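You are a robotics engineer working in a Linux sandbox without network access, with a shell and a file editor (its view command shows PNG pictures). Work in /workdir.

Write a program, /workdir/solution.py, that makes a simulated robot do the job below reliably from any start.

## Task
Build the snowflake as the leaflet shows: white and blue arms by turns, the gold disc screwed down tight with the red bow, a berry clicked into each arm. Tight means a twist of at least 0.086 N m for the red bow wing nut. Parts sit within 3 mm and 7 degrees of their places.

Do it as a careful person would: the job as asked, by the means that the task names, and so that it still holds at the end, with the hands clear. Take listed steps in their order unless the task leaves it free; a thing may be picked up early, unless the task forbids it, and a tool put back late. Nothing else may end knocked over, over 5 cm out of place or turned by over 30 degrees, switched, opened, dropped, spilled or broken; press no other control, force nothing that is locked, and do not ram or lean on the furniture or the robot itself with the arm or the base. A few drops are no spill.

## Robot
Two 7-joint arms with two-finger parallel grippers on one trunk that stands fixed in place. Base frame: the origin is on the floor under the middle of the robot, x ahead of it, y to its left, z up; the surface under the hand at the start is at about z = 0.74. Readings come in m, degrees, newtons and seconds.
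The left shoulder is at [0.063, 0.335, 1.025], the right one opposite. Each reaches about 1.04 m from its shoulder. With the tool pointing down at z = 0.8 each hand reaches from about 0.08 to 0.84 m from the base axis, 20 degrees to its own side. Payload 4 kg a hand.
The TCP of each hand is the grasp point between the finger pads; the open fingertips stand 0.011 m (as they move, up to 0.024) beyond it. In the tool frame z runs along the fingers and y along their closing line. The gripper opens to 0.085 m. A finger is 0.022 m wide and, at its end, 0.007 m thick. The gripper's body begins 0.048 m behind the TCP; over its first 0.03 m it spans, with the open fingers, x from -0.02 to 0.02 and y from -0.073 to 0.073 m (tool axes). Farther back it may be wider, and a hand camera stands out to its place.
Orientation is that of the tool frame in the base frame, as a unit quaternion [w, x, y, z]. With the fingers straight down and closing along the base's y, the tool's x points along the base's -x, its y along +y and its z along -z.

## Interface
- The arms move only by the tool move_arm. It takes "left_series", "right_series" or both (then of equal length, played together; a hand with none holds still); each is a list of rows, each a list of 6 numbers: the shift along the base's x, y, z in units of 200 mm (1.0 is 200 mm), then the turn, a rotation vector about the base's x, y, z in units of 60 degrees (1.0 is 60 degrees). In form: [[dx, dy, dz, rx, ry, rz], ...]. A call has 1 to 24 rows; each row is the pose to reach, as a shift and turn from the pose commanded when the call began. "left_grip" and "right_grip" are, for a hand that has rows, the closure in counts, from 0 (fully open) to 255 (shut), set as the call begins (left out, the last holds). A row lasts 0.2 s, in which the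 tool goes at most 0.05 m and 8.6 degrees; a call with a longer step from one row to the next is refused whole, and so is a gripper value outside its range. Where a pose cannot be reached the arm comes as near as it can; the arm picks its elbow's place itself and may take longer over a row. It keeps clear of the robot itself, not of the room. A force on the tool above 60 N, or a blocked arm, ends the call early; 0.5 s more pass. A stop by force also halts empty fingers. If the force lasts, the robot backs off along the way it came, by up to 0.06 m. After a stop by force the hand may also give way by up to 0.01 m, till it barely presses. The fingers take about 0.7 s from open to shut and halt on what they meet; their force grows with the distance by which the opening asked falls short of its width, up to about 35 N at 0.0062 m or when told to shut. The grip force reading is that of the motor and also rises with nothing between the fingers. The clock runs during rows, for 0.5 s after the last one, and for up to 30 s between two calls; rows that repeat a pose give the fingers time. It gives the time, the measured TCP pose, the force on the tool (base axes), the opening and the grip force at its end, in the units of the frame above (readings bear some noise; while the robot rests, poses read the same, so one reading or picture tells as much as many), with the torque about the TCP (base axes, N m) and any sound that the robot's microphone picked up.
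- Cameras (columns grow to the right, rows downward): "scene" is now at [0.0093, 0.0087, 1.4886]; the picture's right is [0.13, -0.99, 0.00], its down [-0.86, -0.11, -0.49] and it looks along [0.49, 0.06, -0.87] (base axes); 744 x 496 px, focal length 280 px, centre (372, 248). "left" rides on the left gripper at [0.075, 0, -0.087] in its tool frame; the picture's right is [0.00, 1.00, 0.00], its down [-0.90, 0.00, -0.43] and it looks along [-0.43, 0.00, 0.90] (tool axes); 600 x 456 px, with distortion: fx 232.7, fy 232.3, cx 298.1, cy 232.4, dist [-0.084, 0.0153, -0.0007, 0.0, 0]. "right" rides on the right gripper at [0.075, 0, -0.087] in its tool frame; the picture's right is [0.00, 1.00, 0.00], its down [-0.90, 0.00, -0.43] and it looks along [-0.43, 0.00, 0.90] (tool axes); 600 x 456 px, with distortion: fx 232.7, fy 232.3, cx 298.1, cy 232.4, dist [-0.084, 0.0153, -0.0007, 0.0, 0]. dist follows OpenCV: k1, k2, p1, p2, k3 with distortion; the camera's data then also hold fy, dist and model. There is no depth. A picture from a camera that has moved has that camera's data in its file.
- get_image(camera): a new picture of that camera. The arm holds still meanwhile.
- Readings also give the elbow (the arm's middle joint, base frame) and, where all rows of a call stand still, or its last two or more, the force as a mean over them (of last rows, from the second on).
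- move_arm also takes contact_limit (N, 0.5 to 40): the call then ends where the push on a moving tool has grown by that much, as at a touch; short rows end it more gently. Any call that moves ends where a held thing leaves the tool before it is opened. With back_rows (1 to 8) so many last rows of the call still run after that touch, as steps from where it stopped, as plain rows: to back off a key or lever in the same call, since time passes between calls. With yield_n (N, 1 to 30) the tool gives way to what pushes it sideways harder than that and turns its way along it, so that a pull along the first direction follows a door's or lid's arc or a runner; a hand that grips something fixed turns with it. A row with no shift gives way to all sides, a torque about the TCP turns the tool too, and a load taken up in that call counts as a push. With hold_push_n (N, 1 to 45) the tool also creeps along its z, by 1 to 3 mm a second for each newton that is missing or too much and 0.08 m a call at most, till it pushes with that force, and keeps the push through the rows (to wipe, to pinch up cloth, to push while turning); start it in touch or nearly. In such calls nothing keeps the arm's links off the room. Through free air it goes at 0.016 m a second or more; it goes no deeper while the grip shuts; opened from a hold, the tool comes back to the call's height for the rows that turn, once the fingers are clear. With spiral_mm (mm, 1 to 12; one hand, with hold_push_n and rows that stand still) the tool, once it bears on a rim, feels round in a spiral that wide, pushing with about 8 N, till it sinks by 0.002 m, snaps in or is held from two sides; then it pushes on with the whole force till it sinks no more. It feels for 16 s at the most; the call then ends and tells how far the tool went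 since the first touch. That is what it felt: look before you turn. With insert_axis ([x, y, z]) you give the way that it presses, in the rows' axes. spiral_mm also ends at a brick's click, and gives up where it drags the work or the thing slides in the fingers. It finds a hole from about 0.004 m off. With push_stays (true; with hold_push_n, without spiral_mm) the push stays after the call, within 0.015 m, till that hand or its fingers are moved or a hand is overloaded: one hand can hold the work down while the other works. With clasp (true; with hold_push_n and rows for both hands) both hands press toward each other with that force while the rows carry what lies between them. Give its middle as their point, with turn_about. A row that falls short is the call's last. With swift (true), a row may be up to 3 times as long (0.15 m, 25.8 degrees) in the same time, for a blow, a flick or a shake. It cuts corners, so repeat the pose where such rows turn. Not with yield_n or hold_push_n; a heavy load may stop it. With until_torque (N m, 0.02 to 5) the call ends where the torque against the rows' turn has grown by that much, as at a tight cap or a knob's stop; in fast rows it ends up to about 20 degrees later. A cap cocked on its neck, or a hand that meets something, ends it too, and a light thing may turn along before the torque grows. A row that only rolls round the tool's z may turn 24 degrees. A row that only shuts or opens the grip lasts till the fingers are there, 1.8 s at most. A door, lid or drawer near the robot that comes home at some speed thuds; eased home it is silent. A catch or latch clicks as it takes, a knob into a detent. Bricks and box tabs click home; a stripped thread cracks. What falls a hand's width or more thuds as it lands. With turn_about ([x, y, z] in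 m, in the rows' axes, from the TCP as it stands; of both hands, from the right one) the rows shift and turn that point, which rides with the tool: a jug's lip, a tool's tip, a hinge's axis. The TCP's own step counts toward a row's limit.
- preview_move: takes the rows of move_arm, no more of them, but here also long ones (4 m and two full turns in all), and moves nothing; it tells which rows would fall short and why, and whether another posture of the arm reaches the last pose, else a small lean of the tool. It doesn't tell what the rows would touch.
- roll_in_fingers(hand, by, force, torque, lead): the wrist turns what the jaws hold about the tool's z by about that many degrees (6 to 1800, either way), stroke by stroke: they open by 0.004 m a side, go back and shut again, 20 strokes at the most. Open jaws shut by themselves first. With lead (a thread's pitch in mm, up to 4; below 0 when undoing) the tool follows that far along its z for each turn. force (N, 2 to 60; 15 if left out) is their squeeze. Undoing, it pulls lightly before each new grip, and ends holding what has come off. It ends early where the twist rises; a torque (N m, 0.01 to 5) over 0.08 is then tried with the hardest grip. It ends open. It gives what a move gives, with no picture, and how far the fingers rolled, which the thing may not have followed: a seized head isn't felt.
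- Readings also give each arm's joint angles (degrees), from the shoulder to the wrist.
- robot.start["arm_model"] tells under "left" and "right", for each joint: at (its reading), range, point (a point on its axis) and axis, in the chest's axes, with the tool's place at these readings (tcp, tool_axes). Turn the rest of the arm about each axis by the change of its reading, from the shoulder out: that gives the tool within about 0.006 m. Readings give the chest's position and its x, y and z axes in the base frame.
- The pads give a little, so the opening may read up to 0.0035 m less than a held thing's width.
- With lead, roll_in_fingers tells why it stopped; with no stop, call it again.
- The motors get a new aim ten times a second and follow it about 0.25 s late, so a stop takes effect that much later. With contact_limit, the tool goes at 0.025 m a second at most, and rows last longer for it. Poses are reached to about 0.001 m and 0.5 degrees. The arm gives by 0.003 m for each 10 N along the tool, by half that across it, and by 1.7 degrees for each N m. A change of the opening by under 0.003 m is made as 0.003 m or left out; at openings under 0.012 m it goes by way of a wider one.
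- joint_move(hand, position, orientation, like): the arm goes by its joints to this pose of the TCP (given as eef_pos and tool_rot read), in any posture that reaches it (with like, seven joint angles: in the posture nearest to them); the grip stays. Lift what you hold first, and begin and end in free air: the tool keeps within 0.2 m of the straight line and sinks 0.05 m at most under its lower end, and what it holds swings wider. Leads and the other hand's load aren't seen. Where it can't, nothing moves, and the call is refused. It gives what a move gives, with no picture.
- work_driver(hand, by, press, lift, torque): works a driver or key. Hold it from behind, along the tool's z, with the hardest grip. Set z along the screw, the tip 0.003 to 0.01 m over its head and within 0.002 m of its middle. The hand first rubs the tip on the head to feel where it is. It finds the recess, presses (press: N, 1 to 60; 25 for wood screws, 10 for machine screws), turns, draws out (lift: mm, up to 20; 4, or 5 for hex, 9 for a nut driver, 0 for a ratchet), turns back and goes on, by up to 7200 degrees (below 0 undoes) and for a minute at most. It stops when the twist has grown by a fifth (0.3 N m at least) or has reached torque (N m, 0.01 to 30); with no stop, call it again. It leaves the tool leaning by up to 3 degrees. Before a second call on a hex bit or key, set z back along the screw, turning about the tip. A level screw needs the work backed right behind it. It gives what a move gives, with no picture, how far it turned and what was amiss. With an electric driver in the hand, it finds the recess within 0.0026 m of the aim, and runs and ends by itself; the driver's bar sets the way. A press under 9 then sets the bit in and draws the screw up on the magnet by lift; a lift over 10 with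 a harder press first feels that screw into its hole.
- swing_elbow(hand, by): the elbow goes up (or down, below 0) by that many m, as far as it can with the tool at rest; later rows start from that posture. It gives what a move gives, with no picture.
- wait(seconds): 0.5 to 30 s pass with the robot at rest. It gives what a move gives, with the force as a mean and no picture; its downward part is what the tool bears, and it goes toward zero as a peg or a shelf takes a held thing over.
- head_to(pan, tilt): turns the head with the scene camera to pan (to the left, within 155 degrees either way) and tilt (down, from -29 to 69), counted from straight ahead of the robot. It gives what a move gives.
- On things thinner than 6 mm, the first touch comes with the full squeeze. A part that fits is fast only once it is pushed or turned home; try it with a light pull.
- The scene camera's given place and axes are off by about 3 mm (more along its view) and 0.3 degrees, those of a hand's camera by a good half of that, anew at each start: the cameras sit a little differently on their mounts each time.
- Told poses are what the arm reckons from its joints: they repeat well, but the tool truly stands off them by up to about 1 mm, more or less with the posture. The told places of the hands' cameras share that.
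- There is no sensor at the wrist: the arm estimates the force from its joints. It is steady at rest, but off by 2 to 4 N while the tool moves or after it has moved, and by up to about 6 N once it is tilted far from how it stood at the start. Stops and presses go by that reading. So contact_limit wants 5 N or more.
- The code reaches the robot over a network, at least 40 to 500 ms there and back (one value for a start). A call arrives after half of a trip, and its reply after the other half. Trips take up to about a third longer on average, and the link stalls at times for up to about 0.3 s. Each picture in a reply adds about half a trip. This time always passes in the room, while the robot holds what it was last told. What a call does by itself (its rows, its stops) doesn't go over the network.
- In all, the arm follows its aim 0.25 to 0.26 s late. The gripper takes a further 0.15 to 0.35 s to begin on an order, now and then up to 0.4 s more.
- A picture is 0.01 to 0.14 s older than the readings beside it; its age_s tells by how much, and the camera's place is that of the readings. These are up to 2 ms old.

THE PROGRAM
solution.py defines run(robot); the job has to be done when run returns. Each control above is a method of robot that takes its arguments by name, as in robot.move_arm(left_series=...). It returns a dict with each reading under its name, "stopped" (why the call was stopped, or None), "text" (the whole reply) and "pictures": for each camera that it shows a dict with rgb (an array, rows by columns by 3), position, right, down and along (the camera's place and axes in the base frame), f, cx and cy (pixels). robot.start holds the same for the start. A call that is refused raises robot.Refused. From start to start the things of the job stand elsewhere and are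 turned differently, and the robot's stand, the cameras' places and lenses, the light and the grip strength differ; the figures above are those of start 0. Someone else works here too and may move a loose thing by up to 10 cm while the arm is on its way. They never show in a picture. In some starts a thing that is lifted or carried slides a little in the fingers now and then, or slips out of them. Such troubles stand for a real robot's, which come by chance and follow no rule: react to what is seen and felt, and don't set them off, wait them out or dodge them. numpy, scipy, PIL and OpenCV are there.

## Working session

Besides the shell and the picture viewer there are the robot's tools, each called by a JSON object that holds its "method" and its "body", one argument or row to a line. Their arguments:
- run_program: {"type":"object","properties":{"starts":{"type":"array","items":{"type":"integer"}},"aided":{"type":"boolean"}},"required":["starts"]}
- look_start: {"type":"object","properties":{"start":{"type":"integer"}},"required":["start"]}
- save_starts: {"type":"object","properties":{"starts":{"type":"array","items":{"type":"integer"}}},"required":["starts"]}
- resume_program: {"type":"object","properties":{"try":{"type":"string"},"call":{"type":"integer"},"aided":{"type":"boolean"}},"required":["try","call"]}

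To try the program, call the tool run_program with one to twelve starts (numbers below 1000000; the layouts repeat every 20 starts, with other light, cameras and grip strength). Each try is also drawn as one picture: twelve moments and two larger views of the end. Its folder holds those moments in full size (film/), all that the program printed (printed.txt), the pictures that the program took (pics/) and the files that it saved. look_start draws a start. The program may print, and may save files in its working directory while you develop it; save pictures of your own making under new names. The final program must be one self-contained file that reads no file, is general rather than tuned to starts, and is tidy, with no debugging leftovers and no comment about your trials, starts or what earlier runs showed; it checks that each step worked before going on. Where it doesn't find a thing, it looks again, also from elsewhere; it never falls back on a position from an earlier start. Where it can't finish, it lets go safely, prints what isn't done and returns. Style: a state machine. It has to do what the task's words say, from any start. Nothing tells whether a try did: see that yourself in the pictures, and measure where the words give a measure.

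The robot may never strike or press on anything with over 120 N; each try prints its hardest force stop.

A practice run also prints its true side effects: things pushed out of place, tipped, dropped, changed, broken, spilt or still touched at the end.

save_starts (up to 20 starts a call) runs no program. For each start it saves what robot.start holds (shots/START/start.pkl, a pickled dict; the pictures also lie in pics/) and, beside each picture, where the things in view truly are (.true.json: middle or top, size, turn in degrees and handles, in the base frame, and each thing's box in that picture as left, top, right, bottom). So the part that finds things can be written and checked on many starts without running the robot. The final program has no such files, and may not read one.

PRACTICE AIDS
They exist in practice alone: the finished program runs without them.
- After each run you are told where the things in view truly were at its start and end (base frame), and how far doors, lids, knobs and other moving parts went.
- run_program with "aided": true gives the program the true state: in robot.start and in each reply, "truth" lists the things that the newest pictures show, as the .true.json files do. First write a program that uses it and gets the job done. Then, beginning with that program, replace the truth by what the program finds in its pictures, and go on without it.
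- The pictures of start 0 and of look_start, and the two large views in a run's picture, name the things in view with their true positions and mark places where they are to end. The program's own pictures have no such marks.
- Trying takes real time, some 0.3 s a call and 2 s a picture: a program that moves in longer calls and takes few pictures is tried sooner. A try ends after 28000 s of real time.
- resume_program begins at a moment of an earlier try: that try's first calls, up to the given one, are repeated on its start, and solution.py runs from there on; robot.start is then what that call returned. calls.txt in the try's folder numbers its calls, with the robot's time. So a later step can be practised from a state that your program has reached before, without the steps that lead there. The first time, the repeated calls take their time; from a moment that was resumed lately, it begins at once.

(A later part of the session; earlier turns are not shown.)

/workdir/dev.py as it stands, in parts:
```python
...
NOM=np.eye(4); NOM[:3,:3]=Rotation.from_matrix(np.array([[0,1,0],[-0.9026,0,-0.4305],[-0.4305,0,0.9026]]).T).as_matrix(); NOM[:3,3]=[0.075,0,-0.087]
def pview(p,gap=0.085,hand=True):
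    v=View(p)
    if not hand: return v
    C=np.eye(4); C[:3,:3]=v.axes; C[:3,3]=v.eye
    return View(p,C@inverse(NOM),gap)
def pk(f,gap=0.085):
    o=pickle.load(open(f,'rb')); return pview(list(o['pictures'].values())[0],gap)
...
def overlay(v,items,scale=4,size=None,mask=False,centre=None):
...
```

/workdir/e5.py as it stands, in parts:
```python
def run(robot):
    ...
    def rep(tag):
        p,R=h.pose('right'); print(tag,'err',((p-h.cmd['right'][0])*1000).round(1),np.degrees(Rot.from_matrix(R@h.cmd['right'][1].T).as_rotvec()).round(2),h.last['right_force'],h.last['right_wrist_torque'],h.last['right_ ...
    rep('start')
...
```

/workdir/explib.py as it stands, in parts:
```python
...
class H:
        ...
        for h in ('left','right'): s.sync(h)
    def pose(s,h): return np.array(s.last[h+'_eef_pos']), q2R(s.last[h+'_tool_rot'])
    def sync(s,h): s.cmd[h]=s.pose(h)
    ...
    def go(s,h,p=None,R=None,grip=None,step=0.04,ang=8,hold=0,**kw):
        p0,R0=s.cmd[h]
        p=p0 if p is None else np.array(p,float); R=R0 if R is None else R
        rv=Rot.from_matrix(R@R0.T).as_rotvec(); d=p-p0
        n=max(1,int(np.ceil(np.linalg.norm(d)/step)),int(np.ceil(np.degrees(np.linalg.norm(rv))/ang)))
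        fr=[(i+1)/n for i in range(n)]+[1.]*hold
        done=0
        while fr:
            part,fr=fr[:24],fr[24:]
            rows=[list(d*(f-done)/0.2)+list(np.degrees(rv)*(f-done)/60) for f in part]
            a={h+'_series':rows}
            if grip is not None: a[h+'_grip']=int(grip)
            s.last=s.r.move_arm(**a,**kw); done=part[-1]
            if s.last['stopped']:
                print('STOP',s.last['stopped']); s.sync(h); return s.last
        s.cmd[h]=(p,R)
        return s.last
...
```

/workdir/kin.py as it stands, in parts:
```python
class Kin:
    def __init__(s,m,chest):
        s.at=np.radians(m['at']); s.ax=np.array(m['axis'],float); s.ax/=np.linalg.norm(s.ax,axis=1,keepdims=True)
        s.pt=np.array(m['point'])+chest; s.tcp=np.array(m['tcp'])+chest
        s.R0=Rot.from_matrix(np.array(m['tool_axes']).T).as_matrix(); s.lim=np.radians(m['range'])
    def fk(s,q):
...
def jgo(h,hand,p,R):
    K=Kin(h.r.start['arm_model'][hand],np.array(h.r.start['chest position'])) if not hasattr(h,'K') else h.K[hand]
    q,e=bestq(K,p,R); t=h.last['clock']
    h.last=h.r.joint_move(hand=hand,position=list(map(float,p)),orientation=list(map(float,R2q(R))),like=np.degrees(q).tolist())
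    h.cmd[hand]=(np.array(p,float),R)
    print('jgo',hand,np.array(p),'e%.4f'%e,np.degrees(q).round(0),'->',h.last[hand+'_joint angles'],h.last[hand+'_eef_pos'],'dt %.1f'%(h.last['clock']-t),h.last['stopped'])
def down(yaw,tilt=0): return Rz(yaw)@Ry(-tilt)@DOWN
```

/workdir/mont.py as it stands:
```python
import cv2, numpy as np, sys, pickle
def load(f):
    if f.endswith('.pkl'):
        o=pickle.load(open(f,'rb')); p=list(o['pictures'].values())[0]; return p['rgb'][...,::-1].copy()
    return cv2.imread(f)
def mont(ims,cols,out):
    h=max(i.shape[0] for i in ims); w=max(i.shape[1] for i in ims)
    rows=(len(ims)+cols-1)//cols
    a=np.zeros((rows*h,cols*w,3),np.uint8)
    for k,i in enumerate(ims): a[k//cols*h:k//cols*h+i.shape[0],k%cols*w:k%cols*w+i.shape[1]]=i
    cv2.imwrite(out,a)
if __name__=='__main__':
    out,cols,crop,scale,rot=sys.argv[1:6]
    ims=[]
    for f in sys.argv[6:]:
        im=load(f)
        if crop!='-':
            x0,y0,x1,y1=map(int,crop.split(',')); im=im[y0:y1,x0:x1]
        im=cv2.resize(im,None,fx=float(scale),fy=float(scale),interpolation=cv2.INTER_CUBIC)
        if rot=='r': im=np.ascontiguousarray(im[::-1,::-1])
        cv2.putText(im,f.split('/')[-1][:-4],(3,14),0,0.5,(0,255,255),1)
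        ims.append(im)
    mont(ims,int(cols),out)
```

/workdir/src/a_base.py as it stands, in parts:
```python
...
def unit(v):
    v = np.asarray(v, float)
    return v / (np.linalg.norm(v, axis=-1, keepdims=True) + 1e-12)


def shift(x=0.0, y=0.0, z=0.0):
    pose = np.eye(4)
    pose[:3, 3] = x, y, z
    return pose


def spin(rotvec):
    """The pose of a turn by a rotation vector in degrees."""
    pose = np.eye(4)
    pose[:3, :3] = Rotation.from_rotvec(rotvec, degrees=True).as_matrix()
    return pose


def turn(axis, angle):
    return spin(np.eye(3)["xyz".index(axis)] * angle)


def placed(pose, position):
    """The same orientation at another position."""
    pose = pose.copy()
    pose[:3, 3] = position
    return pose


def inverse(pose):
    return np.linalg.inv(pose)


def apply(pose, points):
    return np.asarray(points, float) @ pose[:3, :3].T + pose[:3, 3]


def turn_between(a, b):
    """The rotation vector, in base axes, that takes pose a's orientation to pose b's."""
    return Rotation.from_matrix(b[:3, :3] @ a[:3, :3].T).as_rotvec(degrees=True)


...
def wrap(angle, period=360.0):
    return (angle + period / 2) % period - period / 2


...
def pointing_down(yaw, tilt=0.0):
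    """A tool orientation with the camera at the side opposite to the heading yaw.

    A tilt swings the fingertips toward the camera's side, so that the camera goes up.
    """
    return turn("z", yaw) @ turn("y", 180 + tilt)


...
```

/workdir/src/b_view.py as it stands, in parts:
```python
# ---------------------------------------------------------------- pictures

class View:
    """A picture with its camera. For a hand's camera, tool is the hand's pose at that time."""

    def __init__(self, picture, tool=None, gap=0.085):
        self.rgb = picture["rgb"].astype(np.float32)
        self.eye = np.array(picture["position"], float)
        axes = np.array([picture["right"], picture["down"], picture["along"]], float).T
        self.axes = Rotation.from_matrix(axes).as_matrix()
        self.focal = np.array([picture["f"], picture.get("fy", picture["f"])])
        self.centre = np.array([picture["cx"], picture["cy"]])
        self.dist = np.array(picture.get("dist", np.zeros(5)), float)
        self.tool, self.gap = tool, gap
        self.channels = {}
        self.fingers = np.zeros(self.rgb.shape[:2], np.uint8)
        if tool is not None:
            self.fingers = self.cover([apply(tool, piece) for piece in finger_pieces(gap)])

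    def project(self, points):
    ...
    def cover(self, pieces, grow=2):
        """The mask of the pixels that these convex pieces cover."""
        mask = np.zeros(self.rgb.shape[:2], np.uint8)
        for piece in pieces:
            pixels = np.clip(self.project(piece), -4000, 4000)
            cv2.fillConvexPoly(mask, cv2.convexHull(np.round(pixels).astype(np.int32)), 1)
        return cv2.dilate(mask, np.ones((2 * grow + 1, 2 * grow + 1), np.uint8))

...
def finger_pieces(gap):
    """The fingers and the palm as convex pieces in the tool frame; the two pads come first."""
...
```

```bash
cd /workdir; cat > src/e_hand.py <<'EOF'
# ---------------------------------------------------------------- the robot

class Setback(Exception):
    """A step did not work out; the state that meets it looks again and retries."""


class Linkage:
    """An arm's kinematics, to choose postures that keep clear of limits and singularities."""

    def __init__(self, model, chest):
        self.rest = np.radians(model["at"])
        self.limits = np.radians(model["range"])
        self.axes = unit(model["axis"])
        self.points = np.array(model["point"]) + chest
        self.tcp = np.array(model["tcp"]) + chest
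        self.tool_axes = Rotation.from_matrix(np.array(model["tool_axes"]).T).as_matrix()
        self.shoulder = self.points[1]

    def forward(self, q):
        """The tool's pose, and each joint's axis and a point on it."""
        rotation, offset = np.eye(3), np.zeros(3)
        axes, points = np.empty((7, 3)), np.empty((7, 3))
        for i, joint in enumerate(Rotation.from_rotvec(self.axes * (q - self.rest)[:, None]).as_matrix()):
            axes[i], points[i] = rotation @ self.axes[i], rotation @ self.points[i] + offset
            rotation = rotation @ joint
            offset = points[i] - rotation @ self.points[i]
        tool = shift(*(rotation @ self.tcp + offset))
        tool[:3, :3] = rotation @ self.tool_axes
        return tool, axes, points

    def solve(self, pose, q, rounds=14, hold_swivel=False):
        """The joints near q that reach a pose, limits aside; None if there are none."""
        for _ in range(rounds):
            tool, axes, points = self.forward(q)
            error = np.r_[(pose - tool)[:3, 3], 0.3 * np.radians(turn_between(tool, pose))]
            if np.linalg.norm(error) < 0.5 * MM:
                return q
            jacobian = np.vstack([np.cross(axes, tool[:3, 3] - points).T, 0.3 * axes.T])
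            jacobian[:, 2] *= not hold_swivel
            step = jacobian.T @ np.linalg.solve(jacobian @ jacobian.T + 2e-5 * np.eye(6), error)
            q = q + step * min(1.0, 0.7 / abs(step).max())
        return None

    def strain(self, q):
        """How awkward a posture is: about 0 for an easy one, infinite for one that is not to be used."""
        room = np.degrees(np.minimum(q - self.limits[:, 0], self.limits[:, 1] - q)).min()
        elbow, wrist = np.degrees(q[3]), abs(np.degrees(q[5]))
        if room < 5 or elbow < 20 or q[1] < -0.3 or abs(q[2]) > 1.3:
            return np.inf
        return (max(0, 20 - room) / 10 + max(0, 45 - elbow) / 15 + max(0, 25 - wrist) / 8
                + q[2] ** 2 + max(0, abs(q[4]) - 1.6) ** 2)

    def posture(self, pose):
        """The easiest joints for a pose with their strain; None and infinity if it is out of reach."""
        reach = apply(pose, [0, 0, -0.30]) - self.shoulder
        best = None, np.inf
        if not 0.25 < np.linalg.norm(reach) < 0.735:
            return best
        bend = np.arccos(np.clip((reach @ reach - 0.277) / 0.265, -1, 0.97))
        lift = np.arctan2(np.hypot(*reach[:2]), reach[2]) - 0.42 * bend
        for swivel in (0.0, 0.6, -0.6):
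            q = np.array([np.arctan2(reach[1], reach[0]) * self.axes[0, 2], lift, swivel, bend, 0, 0, 0])
            q[0] -= 0.8 * swivel * np.sign(self.forward(q)[1][[0, 2], 2].prod())
            for seed in self.wrists(q, pose):
                found = self.solve(pose, seed, hold_swivel=True)
                if found is not None:
                    found = wrap(found, 2 * np.pi)
                    best = min(best, (found, self.strain(found)), key=lambda option: option[1])
            if best[1] < 0.4:
                break
        return best

    def wrists(self, q, pose):
        """The two settings of the wrist that turn the tool as in pose, the rest staying at q."""
        tool, axes, _ = self.forward(q)
        frame = Rotation.from_matrix(np.array([np.cross(axes[5], axes[4]), axes[5], axes[4]]).T)
        change = frame.inv() * Rotation.from_matrix(pose[:3, :3] @ tool[:3, :3].T) * frame
        a, b, c = change.as_euler("ZYZ")
        c *= np.sign(axes[6] @ axes[4])
        return [np.r_[q[:4], a, b, c], np.r_[q[:4], a + np.pi, -b, c + np.pi]]


def blend(a, b, share, extra_yaw=0.0):
    """A pose on the way from a to b: it swings about the vertical, by extra_yaw more, and tilts."""
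    x, y, z, w = Rotation.from_matrix(b[:3, :3] @ a[:3, :3].T).as_quat(canonical=True)
    yaw = np.degrees(2 * np.arctan2(z, w))
    tilt = turn_between(a, turn("z", -yaw) @ b)
    pose = turn("z", (yaw + extra_yaw) * share) @ spin(tilt * share) @ a
    return placed(pose, a[:3, 3] + (b - a)[:3, 3] * share)


def line(a, b, step=0.04, extra_yaw=0.0):
    """The poses of the rows that lead from a to b."""
    swing = 8 * np.linalg.norm(turn_between(a, blend(a, b, 1 / 8, extra_yaw)))
    count = max(1, int(np.ceil(np.linalg.norm((b - a)[:3, 3]) / step)), int(np.ceil(swing / 7.8)))
    return [blend(a, b, (i + 1) / count, extra_yaw) for i in range(count)]


class Hand:
    """One arm with its gripper and camera. aim is the pose that it was last told to hold."""

    def __init__(self, robot, name, readings):
        self.robot, self.name, self.readings = robot, name, readings
        self.side = 1 if name == "left" else -1
        self.linkage = Linkage(readings["arm_model"][name], np.array(readings["chest position"]))
        self.aim = self.pose
        camera = View(readings["pictures"][name])
        self.mount = inverse(self.pose) @ camera.pose

    def reading(self, key):
        return np.array(self.readings[f"{self.name}_{key}"], float)

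    @property
    def pose(self):
        pose = shift(*self.reading("eef_pos"))
        pose[:3, :3] = Rotation.from_quat(np.roll(self.reading("tool_rot"), -1)).as_matrix()
        return pose

    @property
    def gap(self):
        return float(self.reading("finger_gap"))

    @property
    def joints(self):
        return np.radians(self.reading("joint angles"))

    def call(self, control, **arguments):
        reply = getattr(self.robot, control)(**arguments)
        self.readings.update(reply)
        return reply

    def look(self):
        picture = self.robot.get_image(camera=self.name)["pictures"][self.name]
        return View(picture, self.mount, self.gap)

    def follow(self, poses, gap=None, **options):
        """Runs through the poses, one to a row. Returns why it was stopped, or None."""
        if gap is not None:
            options[f"{self.name}_grip"] = int(np.clip(round(256 - gap / 0.0851 * 255), 0, 255))
        while poses:
            count = 1
            while count < min(24, len(poses)) and np.linalg.norm(turn_between(self.aim, poses[count])) < 165:
                count += 1
            batch, poses = poses[:count], poses[count:]
            options[f"{self.name}_series"] = [
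                [*(pose - self.aim)[:3, 3] / 0.2, *turn_between(self.aim, pose) / 60] for pose in batch]
            stopped = self.call("move_arm", **options)["stopped"]
            self.aim = self.pose if stopped or "hold_push_n" in options else batch[-1]
            if stopped:
                return stopped
        return None

    def move(self, pose, gap=None, step=0.04, rest=0, **options):
        return self.follow(line(self.aim, pose, step) + [pose] * rest, gap, **options)

    def rise(self, height, **options):
        return self.move(shift(z=height) @ self.aim, **options)

    def grip(self, gap):
        self.follow([self.aim], gap)
        return self.gap

    def settle(self, pose, within=0.25 * MM, tries=4):
        """Moves to a pose and takes out what the joints' friction leaves of the way."""
        self.move(pose, step=0.02)
        for _ in range(tries):
            miss = (pose - self.pose)[:3, 3]
            if np.hypot(*miss[:2]) < within and abs(miss[2]) < 0.5 * MM:
                break
            self.move(shift(*miss * 0.7) @ self.aim)

    def path_strain(self, poses):
        """How awkward the arm gets if it follows these poses from its present posture."""
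        q, worst = self.joints, 0.0
        before = self.linkage.strain(q)
        for i, pose in enumerate(poses):
            q, previous = self.linkage.solve(pose, q), q
            if q is None or abs(q - previous).max() > 0.6:
                return np.inf
            strain = self.linkage.strain(q)
            if i > 2 or np.isfinite(before):
                worst = max(worst, strain)
        return strain + 0.2 * worst

    def travel(self, pose, height, gap=None):
        """Goes up to a height, across and down to a pose, in a posture that suits that pose."""
        start = placed(self.aim, [*self.aim[:2, 3], max(self.aim[2, 3], height)])
        over = placed(pose, [*pose[:2, 3], max(pose[2, 3], height)])
        climb = line(self.aim, start) if start[2, 3] - self.aim[2, 3] > 2 * MM else []
        sink = line(over, pose, 0.03) if over[2, 3] - pose[2, 3] > 0.1 * MM else []
        paths = [climb + line(start, over, extra_yaw=extra) + sink for extra in (0, 360, -360)]
        strains = [self.path_strain(path) + 0.01 * len(path) for path in paths]
        joints, least = self.linkage.posture(pose)
        path = paths[int(np.argmin(strains))]
        if min(strains) > least + 1.5:
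            self.follow(climb)
            path = sink or [pose] if self.repose(over, joints) else path[len(climb):]
        stopped = self.follow(path + [pose], gap)
        if stopped or np.linalg.norm((self.pose - pose)[:3, 3]) > 4 * MM:
            self.aim = self.pose
            raise Setback(f"the {self.name} hand did not get to its place ({stopped})")

    def repose(self, pose, joints):
        """Goes to a pose by the joints, into the posture nearest to the given one."""
        x, y, z, w = Rotation.from_matrix(pose[:3, :3]).as_quat()
        try:
            reply = self.call("joint_move", hand=self.name, position=pose[:3, 3].tolist(),
                              orientation=[w, x, y, z], like=np.degrees(joints).tolist())
        except self.robot.Refused:
            return False
        self.aim = self.pose if reply["stopped"] else pose
        return True


EOF
python3 - <<'EOF'
import re
s=open('/workdir/src/b_view.py').read()
s=s.replace('''For a hand's camera, tool is the hand's pose at that time."""

    def __init__(self, picture, tool=None, gap=0.085):''','''A hand's camera has its mount in the tool frame and the opening."""

    def __init__(self, picture, mount=None, gap=0.085):''')
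s=s.replace('''        self.focal =''','''        self.pose = shift(*self.eye)
        self.pose[:3, :3] = self.axes
        self.focal =''')
s=s.replace('''        self.tool, self.gap = tool, gap
''','')
s=s.replace('''        if tool is not None:
            self.fingers = self.cover([apply(tool, piece) for piece in finger_pieces(gap)])''','''        if mount is not None:
            self.tool = self.pose @ inverse(mount)
            self.fingers = self.cover([apply(self.tool, piece) for piece in finger_pieces(gap)])''')
open('/workdir/src/b_view.py','w').write(s)
s=open('/workdir/dev.py').read()
s=re.sub(r"def pview.*?def pk","def pview(p,gap=0.085,hand=True): return View(p,NOM if hand else None,gap)\ndef pk",s,flags=re.S)
open('/workdir/dev.py','w').write(s)
EOF
cat > t4.py <<'EOF'
from dev import *
for s in (0,2):
  o=pickle.load(open(f'shots/{s}/start.pkl','rb'))
  for n in ('left','right'):
    L=Linkage(o['arm_model'][n],np.array(o['chest position'])); sg=1 if n=='left' else -1
    t=time.time()
    for p,yaw,tilt in [((.4,0,.77),0,0),((.4,0,.77),40,0),((.4,0,.77),60,0),((.4,0,.77),180,0),((.65,-.1*sg,.77),0,0),((.65,-.1*sg,.77),0,-20),((.4,.2*sg,.77),-90*sg+180,55),((.4,.2*sg,.77),180,55),((.4,.2*sg,.77),0,55)]:
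        q,c=L.posture(placed(pointing_down(yaw,tilt),p))
        if s==0 and n=='left' or s==2 and n=='right': print(n,p,yaw,tilt,None if q is None else np.degrees(q).round(),round(c,2))
    print(time.time()-t)
print(pointing_down(0,30))
ims=[]
for f in ['d0','d1']:
    v=pk(f'runs/005_start0/{f}.pkl'); res=0.0001; g=(np.arange(900)-449.5)*res; gz=0.945-np.arange(450)*res
    P=np.stack(np.broadcast_arrays(0.419+g[None,:],-0.10,gz[:,None]),-1); uv=v.project(P).astype(np.float32)
    im=cv2.remap(v.rgb,uv[...,0],uv[...,1],cv2.INTER_CUBIC)[...,::-1].clip(0,255).astype(np.uint8).copy()
    for i in range(0,900,50): cv2.line(im,(i,0),(i,450),(255,0,0)); cv2.line(im,(0,i),(900,i),(255,0,0))
    ims.append(im)
v=pk('runs/005_start0/di.pkl',0.0288); ims.append(overlay(v,[],1.5,300,True,(300,300)))
v=pk('runs/004_start0/own200.pkl',0.0185); ims.append(overlay(v,[],0.75,600,True,(300,300)))
mont(ims,2,'v/a.png')
EOF
python3 t4.py
```

```text
left (0.4, 0, 0.77) 0 0 [ 44.  43.   0. 101.  -0.  36. 136.] 0.0
left (0.4, 0, 0.77) 40 0 [ 44.  43.   0. 101.  -0.  36.  96.] 0.0
left (0.4, 0, 0.77) 60 0 [ 44.  43.   0. 101.  -0.  36.  76.] 0.0
left (0.4, 0, 0.77) 180 0 [ 44.  43.   0. 101.  -0.  36. -44.] 0.0
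left (0.65, -0.1, 0.77) 0 0 None inf
left (0.65, -0.1, 0.77) 0 -20 [ 41.  63.   0.  57.  18.  47. 128.] 0.0
left (0.4, 0.2, 0.77) 90 55 [-20.  56.   0. 122. 112. -56.  -3.] 0.12
left (0.4, 0.2, 0.77) 180 55 None inf
left (0.4, 0.2, 0.77) 0 55 [ -3.  74. -34.  67.  13.  98. 150.] 0.45
0.0197751522064209
0.020839691162109375
0.018454313278198242
right (0.4, 0, 0.77) 0 0 [ 44.  43.   0. 101.  -0.  36. 136.] 0.0
right (0.4, 0, 0.77) 40 0 [  66.   47.   34.  102.  -37.   43. -152.] 0.36
right (0.4, 0, 0.77) 60 0 [  66.   47.   34.  102.  -37.   43. -132.] 0.36
right (0.4, 0, 0.77) 180 0 [ 44.  43.   0. 101.  -0.  36. -44.] 0.0
right (0.65, 0.1, 0.77) 0 0 None inf
right (0.65, 0.1, 0.77) 0 -20 [ 41.  63.   0.  57.  18.  47. 128.] 0.0
right (0.4, -0.2, 0.77) 270 55 [-20.  56.   0. 122. 112. -56.  -3.] 0.12
right (0.4, -0.2, 0.77) 180 55 None inf
right (0.4, -0.2, 0.77) 0 55 [ -3.  74. -34.  67.  13.  98. 151.] 0.45
0.022457122802734375
[[-0.866  0.    -0.5    0.   ]
 [ 0.     1.     0.     0.   ]
 [ 0.5    0.    -0.866  0.   ]
 [ 0.     0.     0.     1.   ]]
```

View /workdir/v/a.png

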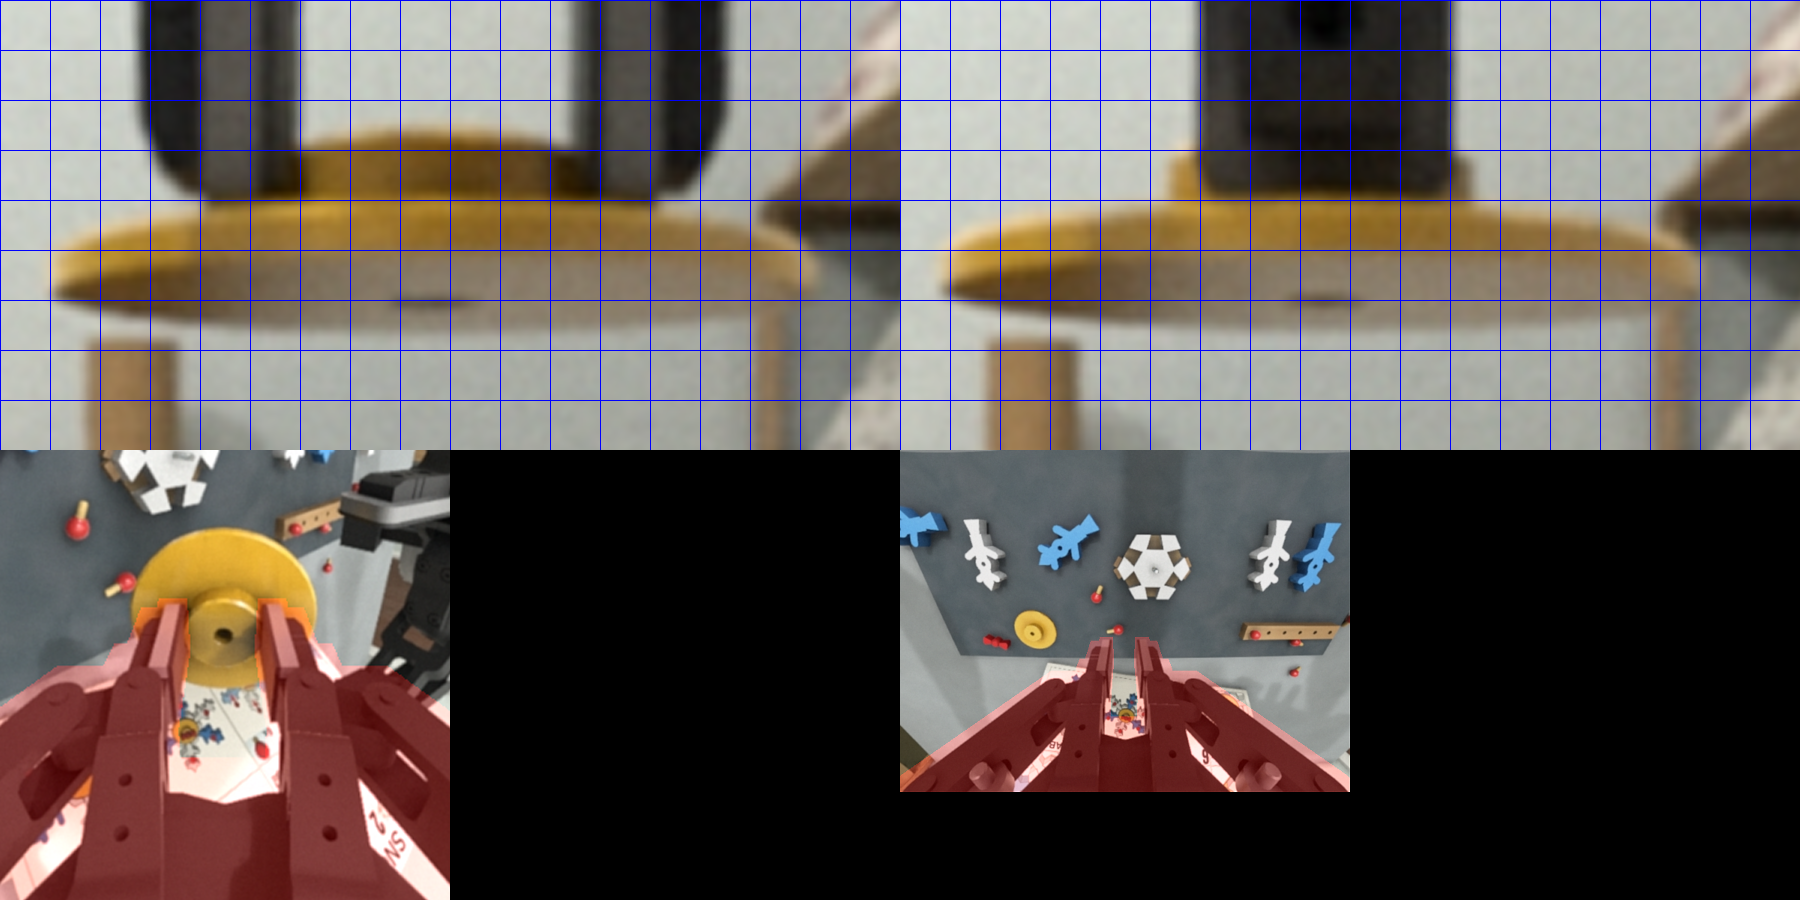

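```bash
cd /workdir && ls -la . src runs && cat src/a_base.py src/b_view.py
```

```text
.:
total 104
drwxr-xr-x  8 agent agent 4096 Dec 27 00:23 .
drwxr-xr-x 22 root  root  4096 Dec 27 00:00 ..
-rw-r--r--  1 agent agent 1605 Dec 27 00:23 dev.py
-rw-r--r--  1 agent agent  890 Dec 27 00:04 e1.py
-rw-r--r--  1 agent agent 1428 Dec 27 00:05 e2.py
-rw-r--r--  1 agent agent 1364 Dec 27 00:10 e3.py
-rw-r--r--  1 agent agent 1225 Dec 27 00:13 e4.py
-rw-r--r--  1 agent agent 1124 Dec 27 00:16 e5.py
-rw-r--r--  1 agent agent 2080 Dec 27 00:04 explib.py
-rw-r--r--  1 agent agent 2152 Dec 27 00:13 kin.py
-rw-r--r--  1 agent agent 3460 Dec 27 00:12 meas.py
-rw-r--r--  1 agent agent  985 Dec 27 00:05 mont.py
drwxr-xr-x  2 agent agent 4096 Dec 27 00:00 pics
drwxr-xr-x  7 agent agent 4096 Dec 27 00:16 runs
drwxr-xr-x 22 agent agent 4096 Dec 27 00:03 shots
-rw-r--r--  1 agent agent 5356 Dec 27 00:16 solution.py
drwxr-xr-x  2 agent agent 4096 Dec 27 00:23 src
drwxr-xr-x  3 agent agent 4096 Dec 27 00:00 start0
-rw-r--r--  1 agent agent 1313 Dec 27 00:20 t1.py
-rw-r--r--  1 agent agent 2261 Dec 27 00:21 t2.py
-rw-r--r--  1 agent agent  692 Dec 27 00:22 t3.py
-rw-r--r--  1 agent agent 1362 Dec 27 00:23 t4.py
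drwxr-xr-x  2 agent agent 4096 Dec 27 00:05 v
-rw-r--r--  1 agent agent 1678 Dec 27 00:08 vis.py

runs:
total 28
drwxr-xr-x 7 agent agent 4096 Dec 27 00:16 .
drwxr-xr-x 8 agent agent 4096 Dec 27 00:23 ..
drwxr-xr-x 4 agent agent 4096 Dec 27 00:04 002_start0
drwxr-xr-x 4 agent agent 4096 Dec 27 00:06 003_start0
drwxr-xr-x 4 agent agent 4096 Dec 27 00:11 004_start0
drwxr-xr-x 4 agent agent 4096 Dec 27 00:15 005_start0
drwxr-xr-x 4 agent agent 4096 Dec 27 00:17 006_start0

src:
total 44
drwxr-xr-x 2 agent agent  4096 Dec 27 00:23 .
drwxr-xr-x 8 agent agent  4096 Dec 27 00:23 ..
-rw-r--r-- 1 agent agent  3688 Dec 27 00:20 a_base.py
-rw-r--r-- 1 agent agent  4699 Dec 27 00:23 b_view.py
-rw-r--r-- 1 agent agent 12194 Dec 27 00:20 c_shape.py
-rw-r--r-- 1 agent agent 10085 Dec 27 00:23 e_hand.py
"""Builds the foam snowflake: six arms into the hub, the gold disc, the red bow, six berries.

Lengths are in metres and angles in degrees. A pose is a 4 x 4 matrix in the base frame.
"""
from dataclasses import dataclass

import cv2
import numpy as np
from scipy.ndimage import map_coordinates
from scipy.optimize import minimize
from scipy.spatial.transform import Rotation

MM = 0.001
UP = np.array([0.0, 0.0, 1.0])

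# The kit. Heights count from the top of the work board.
TABLE_Z = 0.74
BOARD_THICK = 9 * MM
BOARD_BOX = (-0.14, 0.16, -0.36, 0.36)         # x and y limits, seen from the hub
RACK_BOX = (0.088, 0.112, 0.16, 0.34)
RACK_TOP = 14 * MM
HUB_TOP = 17 * MM
STUD_TOP = 40 * MM
ARM_THICK = 18 * MM
ARM_SPAN = 48.7 * MM                           # across the long branches, where it is gripped
ARM_SEAT = 69.2 * MM                           # from the hub's axis to a seated arm's grip point
ARM_TAIL = -44.2 * MM
ARM_HOLE = 10.8 * MM
DISC_RADIUS = 35.3 * MM
DISC_HEIGHT = 14 * MM
BOSS_WIDTH = 29 * MM
BOW_LENGTH = 42 * MM
BOW_HEIGHT = 14 * MM
BALL_RADIUS = 8 * MM
STEM_RADIUS = 2.6 * MM
STEM_TIP = 19 * MM                             # from the middle of a berry's ball
BERRY_SEAT = 7.5 * MM                          # the ball's middle over the face that it sits on
LEAFLET_SIZE = (0.193, 0.42, 0.265)


# ---------------------------------------------------------------- poses

def unit(v):
    v = np.asarray(v, float)
    return v / (np.linalg.norm(v, axis=-1, keepdims=True) + 1e-12)


def shift(x=0.0, y=0.0, z=0.0):
    pose = np.eye(4)
    pose[:3, 3] = x, y, z
    return pose


def spin(rotvec):
    """The pose of a turn by a rotation vector in degrees."""
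    pose = np.eye(4)
    pose[:3, :3] = Rotation.from_rotvec(rotvec, degrees=True).as_matrix()
    return pose


def turn(axis, angle):
    return spin(np.eye(3)["xyz".index(axis)] * angle)


def placed(pose, position):
    """The same orientation at another position."""
    pose = pose.copy()
    pose[:3, 3] = position
    return pose


def inverse(pose):
    return np.linalg.inv(pose)


def apply(pose, points):
    return np.asarray(points, float) @ pose[:3, :3].T + pose[:3, 3]


def turn_between(a, b):
    """The rotation vector, in base axes, that takes pose a's orientation to pose b's."""
    return Rotation.from_matrix(b[:3, :3] @ a[:3, :3].T).as_rotvec(degrees=True)


def angle_between(u, v):
    return float(np.degrees(np.arccos(np.clip(unit(u) @ unit(v), -1, 1))))


def turn_onto(u, v):
    """The shortest turn that takes direction u to direction v."""
    return spin(unit(np.cross(u, v)) * angle_between(u, v))


def heading(v):
    return float(np.degrees(np.arctan2(v[1], v[0])))


def wrap(angle, period=360.0):
    return (angle + period / 2) % period - period / 2


def flat(x, y, z, yaw=0.0):
    return shift(x, y, z) @ turn("z", yaw)


def pointing_down(yaw, tilt=0.0):
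    """A tool orientation with the camera at the side opposite to the heading yaw.

    A tilt swings the fingertips toward the camera's side, so that the camera goes up.
    """
    return turn("z", yaw) @ turn("y", 180 + tilt)


def apart(a, b):
    """The level distance between two positions."""
    return float(np.hypot(*(np.asarray(a)[:2] - np.asarray(b)[:2])))


def box(x0, x1, y0, y1, z0, z1):
    return np.array([[x, y, z] for x in (x0, x1) for y in (y0, y1) for z in (z0, z1)], float)


def ring(radius, z, count=24):
    a = np.arange(count) * 2 * np.pi / count
    return np.c_[radius * np.cos(a), radius * np.sin(a), np.full(count, z)]


def prism(outline, z0, z1):
    outline = np.asarray(outline, float)
    return np.vstack([np.c_[outline, np.full(len(outline), z)] for z in (z0, z1)])


# ---------------------------------------------------------------- pictures

class View:
    """A picture with its camera. A hand's camera has its mount in the tool frame and the opening."""

    def __init__(self, picture, mount=None, gap=0.085):
        self.rgb = picture["rgb"].astype(np.float32)
        self.eye = np.array(picture["position"], float)
        axes = np.array([picture["right"], picture["down"], picture["along"]], float).T
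        self.axes = Rotation.from_matrix(axes).as_matrix()
        self.pose = shift(*self.eye)
        self.pose[:3, :3] = self.axes
        self.focal = np.array([picture["f"], picture.get("fy", picture["f"])])
        self.centre = np.array([picture["cx"], picture["cy"]])
        self.dist = np.array(picture.get("dist", np.zeros(5)), float)
        self.channels = {}
        self.fingers = np.zeros(self.rgb.shape[:2], np.uint8)
        if mount is not None:
            self.tool = self.pose @ inverse(mount)
            self.fingers = self.cover([apply(self.tool, piece) for piece in finger_pieces(gap)])

    def project(self, points):
        q = (np.asarray(points) - self.eye) @ self.axes
        depth = np.maximum(q[..., 2], 1e-3)
        x, y = q[..., 0] / depth, q[..., 1] / depth
        r = np.minimum(x * x + y * y, 6.0)
        k1, k2, p1, p2, k3 = self.dist
        g = 1 + r * (k1 + r * (k2 + r * k3))
        u = x * g + 2 * p1 * x * y + p2 * (r + 2 * x * x)
        v = y * g + p1 * (r + 2 * y * y) + 2 * p2 * x * y
        return np.stack([u, v], -1) * self.focal + self.centre

    def ray(self, pixel):
        seen = (np.asarray(pixel, float) - self.centre) / self.focal
        xy = seen.copy()
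        for _ in range(12):
            point = self.eye + self.axes @ np.r_[xy, 1.0]
            xy += seen - (self.project(point) - self.centre) / self.focal
        return unit(self.axes @ np.r_[xy, 1.0])

    def on_level(self, pixel, z):
        ray = self.ray(pixel)
        return self.eye + ray * (z - self.eye[2]) / min(ray[2], -0.05)

    def cover(self, pieces, grow=2):
        """The mask of the pixels that these convex pieces cover."""
        mask = np.zeros(self.rgb.shape[:2], np.uint8)
        for piece in pieces:
            pixels = np.clip(self.project(piece), -4000, 4000)
            cv2.fillConvexPoly(mask, cv2.convexHull(np.round(pixels).astype(np.int32)), 1)
        return cv2.dilate(mask, np.ones((2 * grow + 1, 2 * grow + 1), np.uint8))

    def shows(self, pixels, hidden=None, border=4):
        """Which of these pixels lie in the picture and outside the mask hidden."""
        height, width = self.fingers.shape
        u, v = np.round(np.clip(pixels, -9, 9999)).astype(int).T
        inside = (u >= border) & (u < width - border) & (v >= border) & (v < height - border)
        mask = self.fingers if hidden is None else hidden
        return (inside & (mask[v.clip(0, height - 1), u.clip(0, width - 1)] == 0)).T

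    def channel(self, mix):
        """The picture as one slightly smoothed channel, mixed from red, green and blue."""
        if mix not in self.channels:
            self.channels[mix] = cv2.GaussianBlur(self.rgb @ np.float32(mix), (0, 0), 0.6)
        return self.channels[mix]


def sample(image, pixels):
    return map_coordinates(image, [pixels[..., 1], pixels[..., 0]], order=1, mode="nearest")


# ---------------------------------------------------------------- the hand's shape

def fingertip(gap):
    """How far the fingertips stand beyond the TCP at this opening."""
    return np.interp(gap, np.array([0, 18, 28, 38, 52, 69, 85]) * MM,
                     np.array([24.1, 24.0, 23.6, 22.8, 20.6, 16.6, 11.0]) * MM)


def finger_pieces(gap):
    """The fingers and the palm as convex pieces in the tool frame; the two pads come first."""
    y, tip = gap / 2 / MM, fingertip(gap) / MM
    knuckle = np.interp(gap, [0, 0.018, 0.052, 0.085], [62, 66, 71, 74])
    side = [box(-11, 11, y, y + 7.5, tip - 38, tip),
            box(-11, 11, y + 7, y + 13, tip - 40, tip - 6),
            np.vstack([box(-14, 14, y + 1, y + 28, tip - 52, tip - 41),
                       box(-14, 14, knuckle - 14, knuckle, -85, -65)]),
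            np.vstack([box(-19.5, 19.5, y, y + 13, tip - 50, tip - 38),
                       box(-19.5, 19.5, 7, 20, -80, -68)])]
    pieces = [piece * [1, sign, 1] for piece in side for sign in (1, -1)]
    return [piece * MM for piece in pieces + [box(-18, 18, -32, 32, -100, -47)]]


WRIST_PIECES = [piece * MM for piece in (
    np.vstack([ring(39, -100), ring(39, -160)]),
    np.vstack([ring(42, -160), ring(48, -330)]),
    box(35, 102, -20, 20, -128, -82),
    box(-58, -30, -21, 21, -121, -82),
    box(35, 90, -47, 47, -174, -132))]
```

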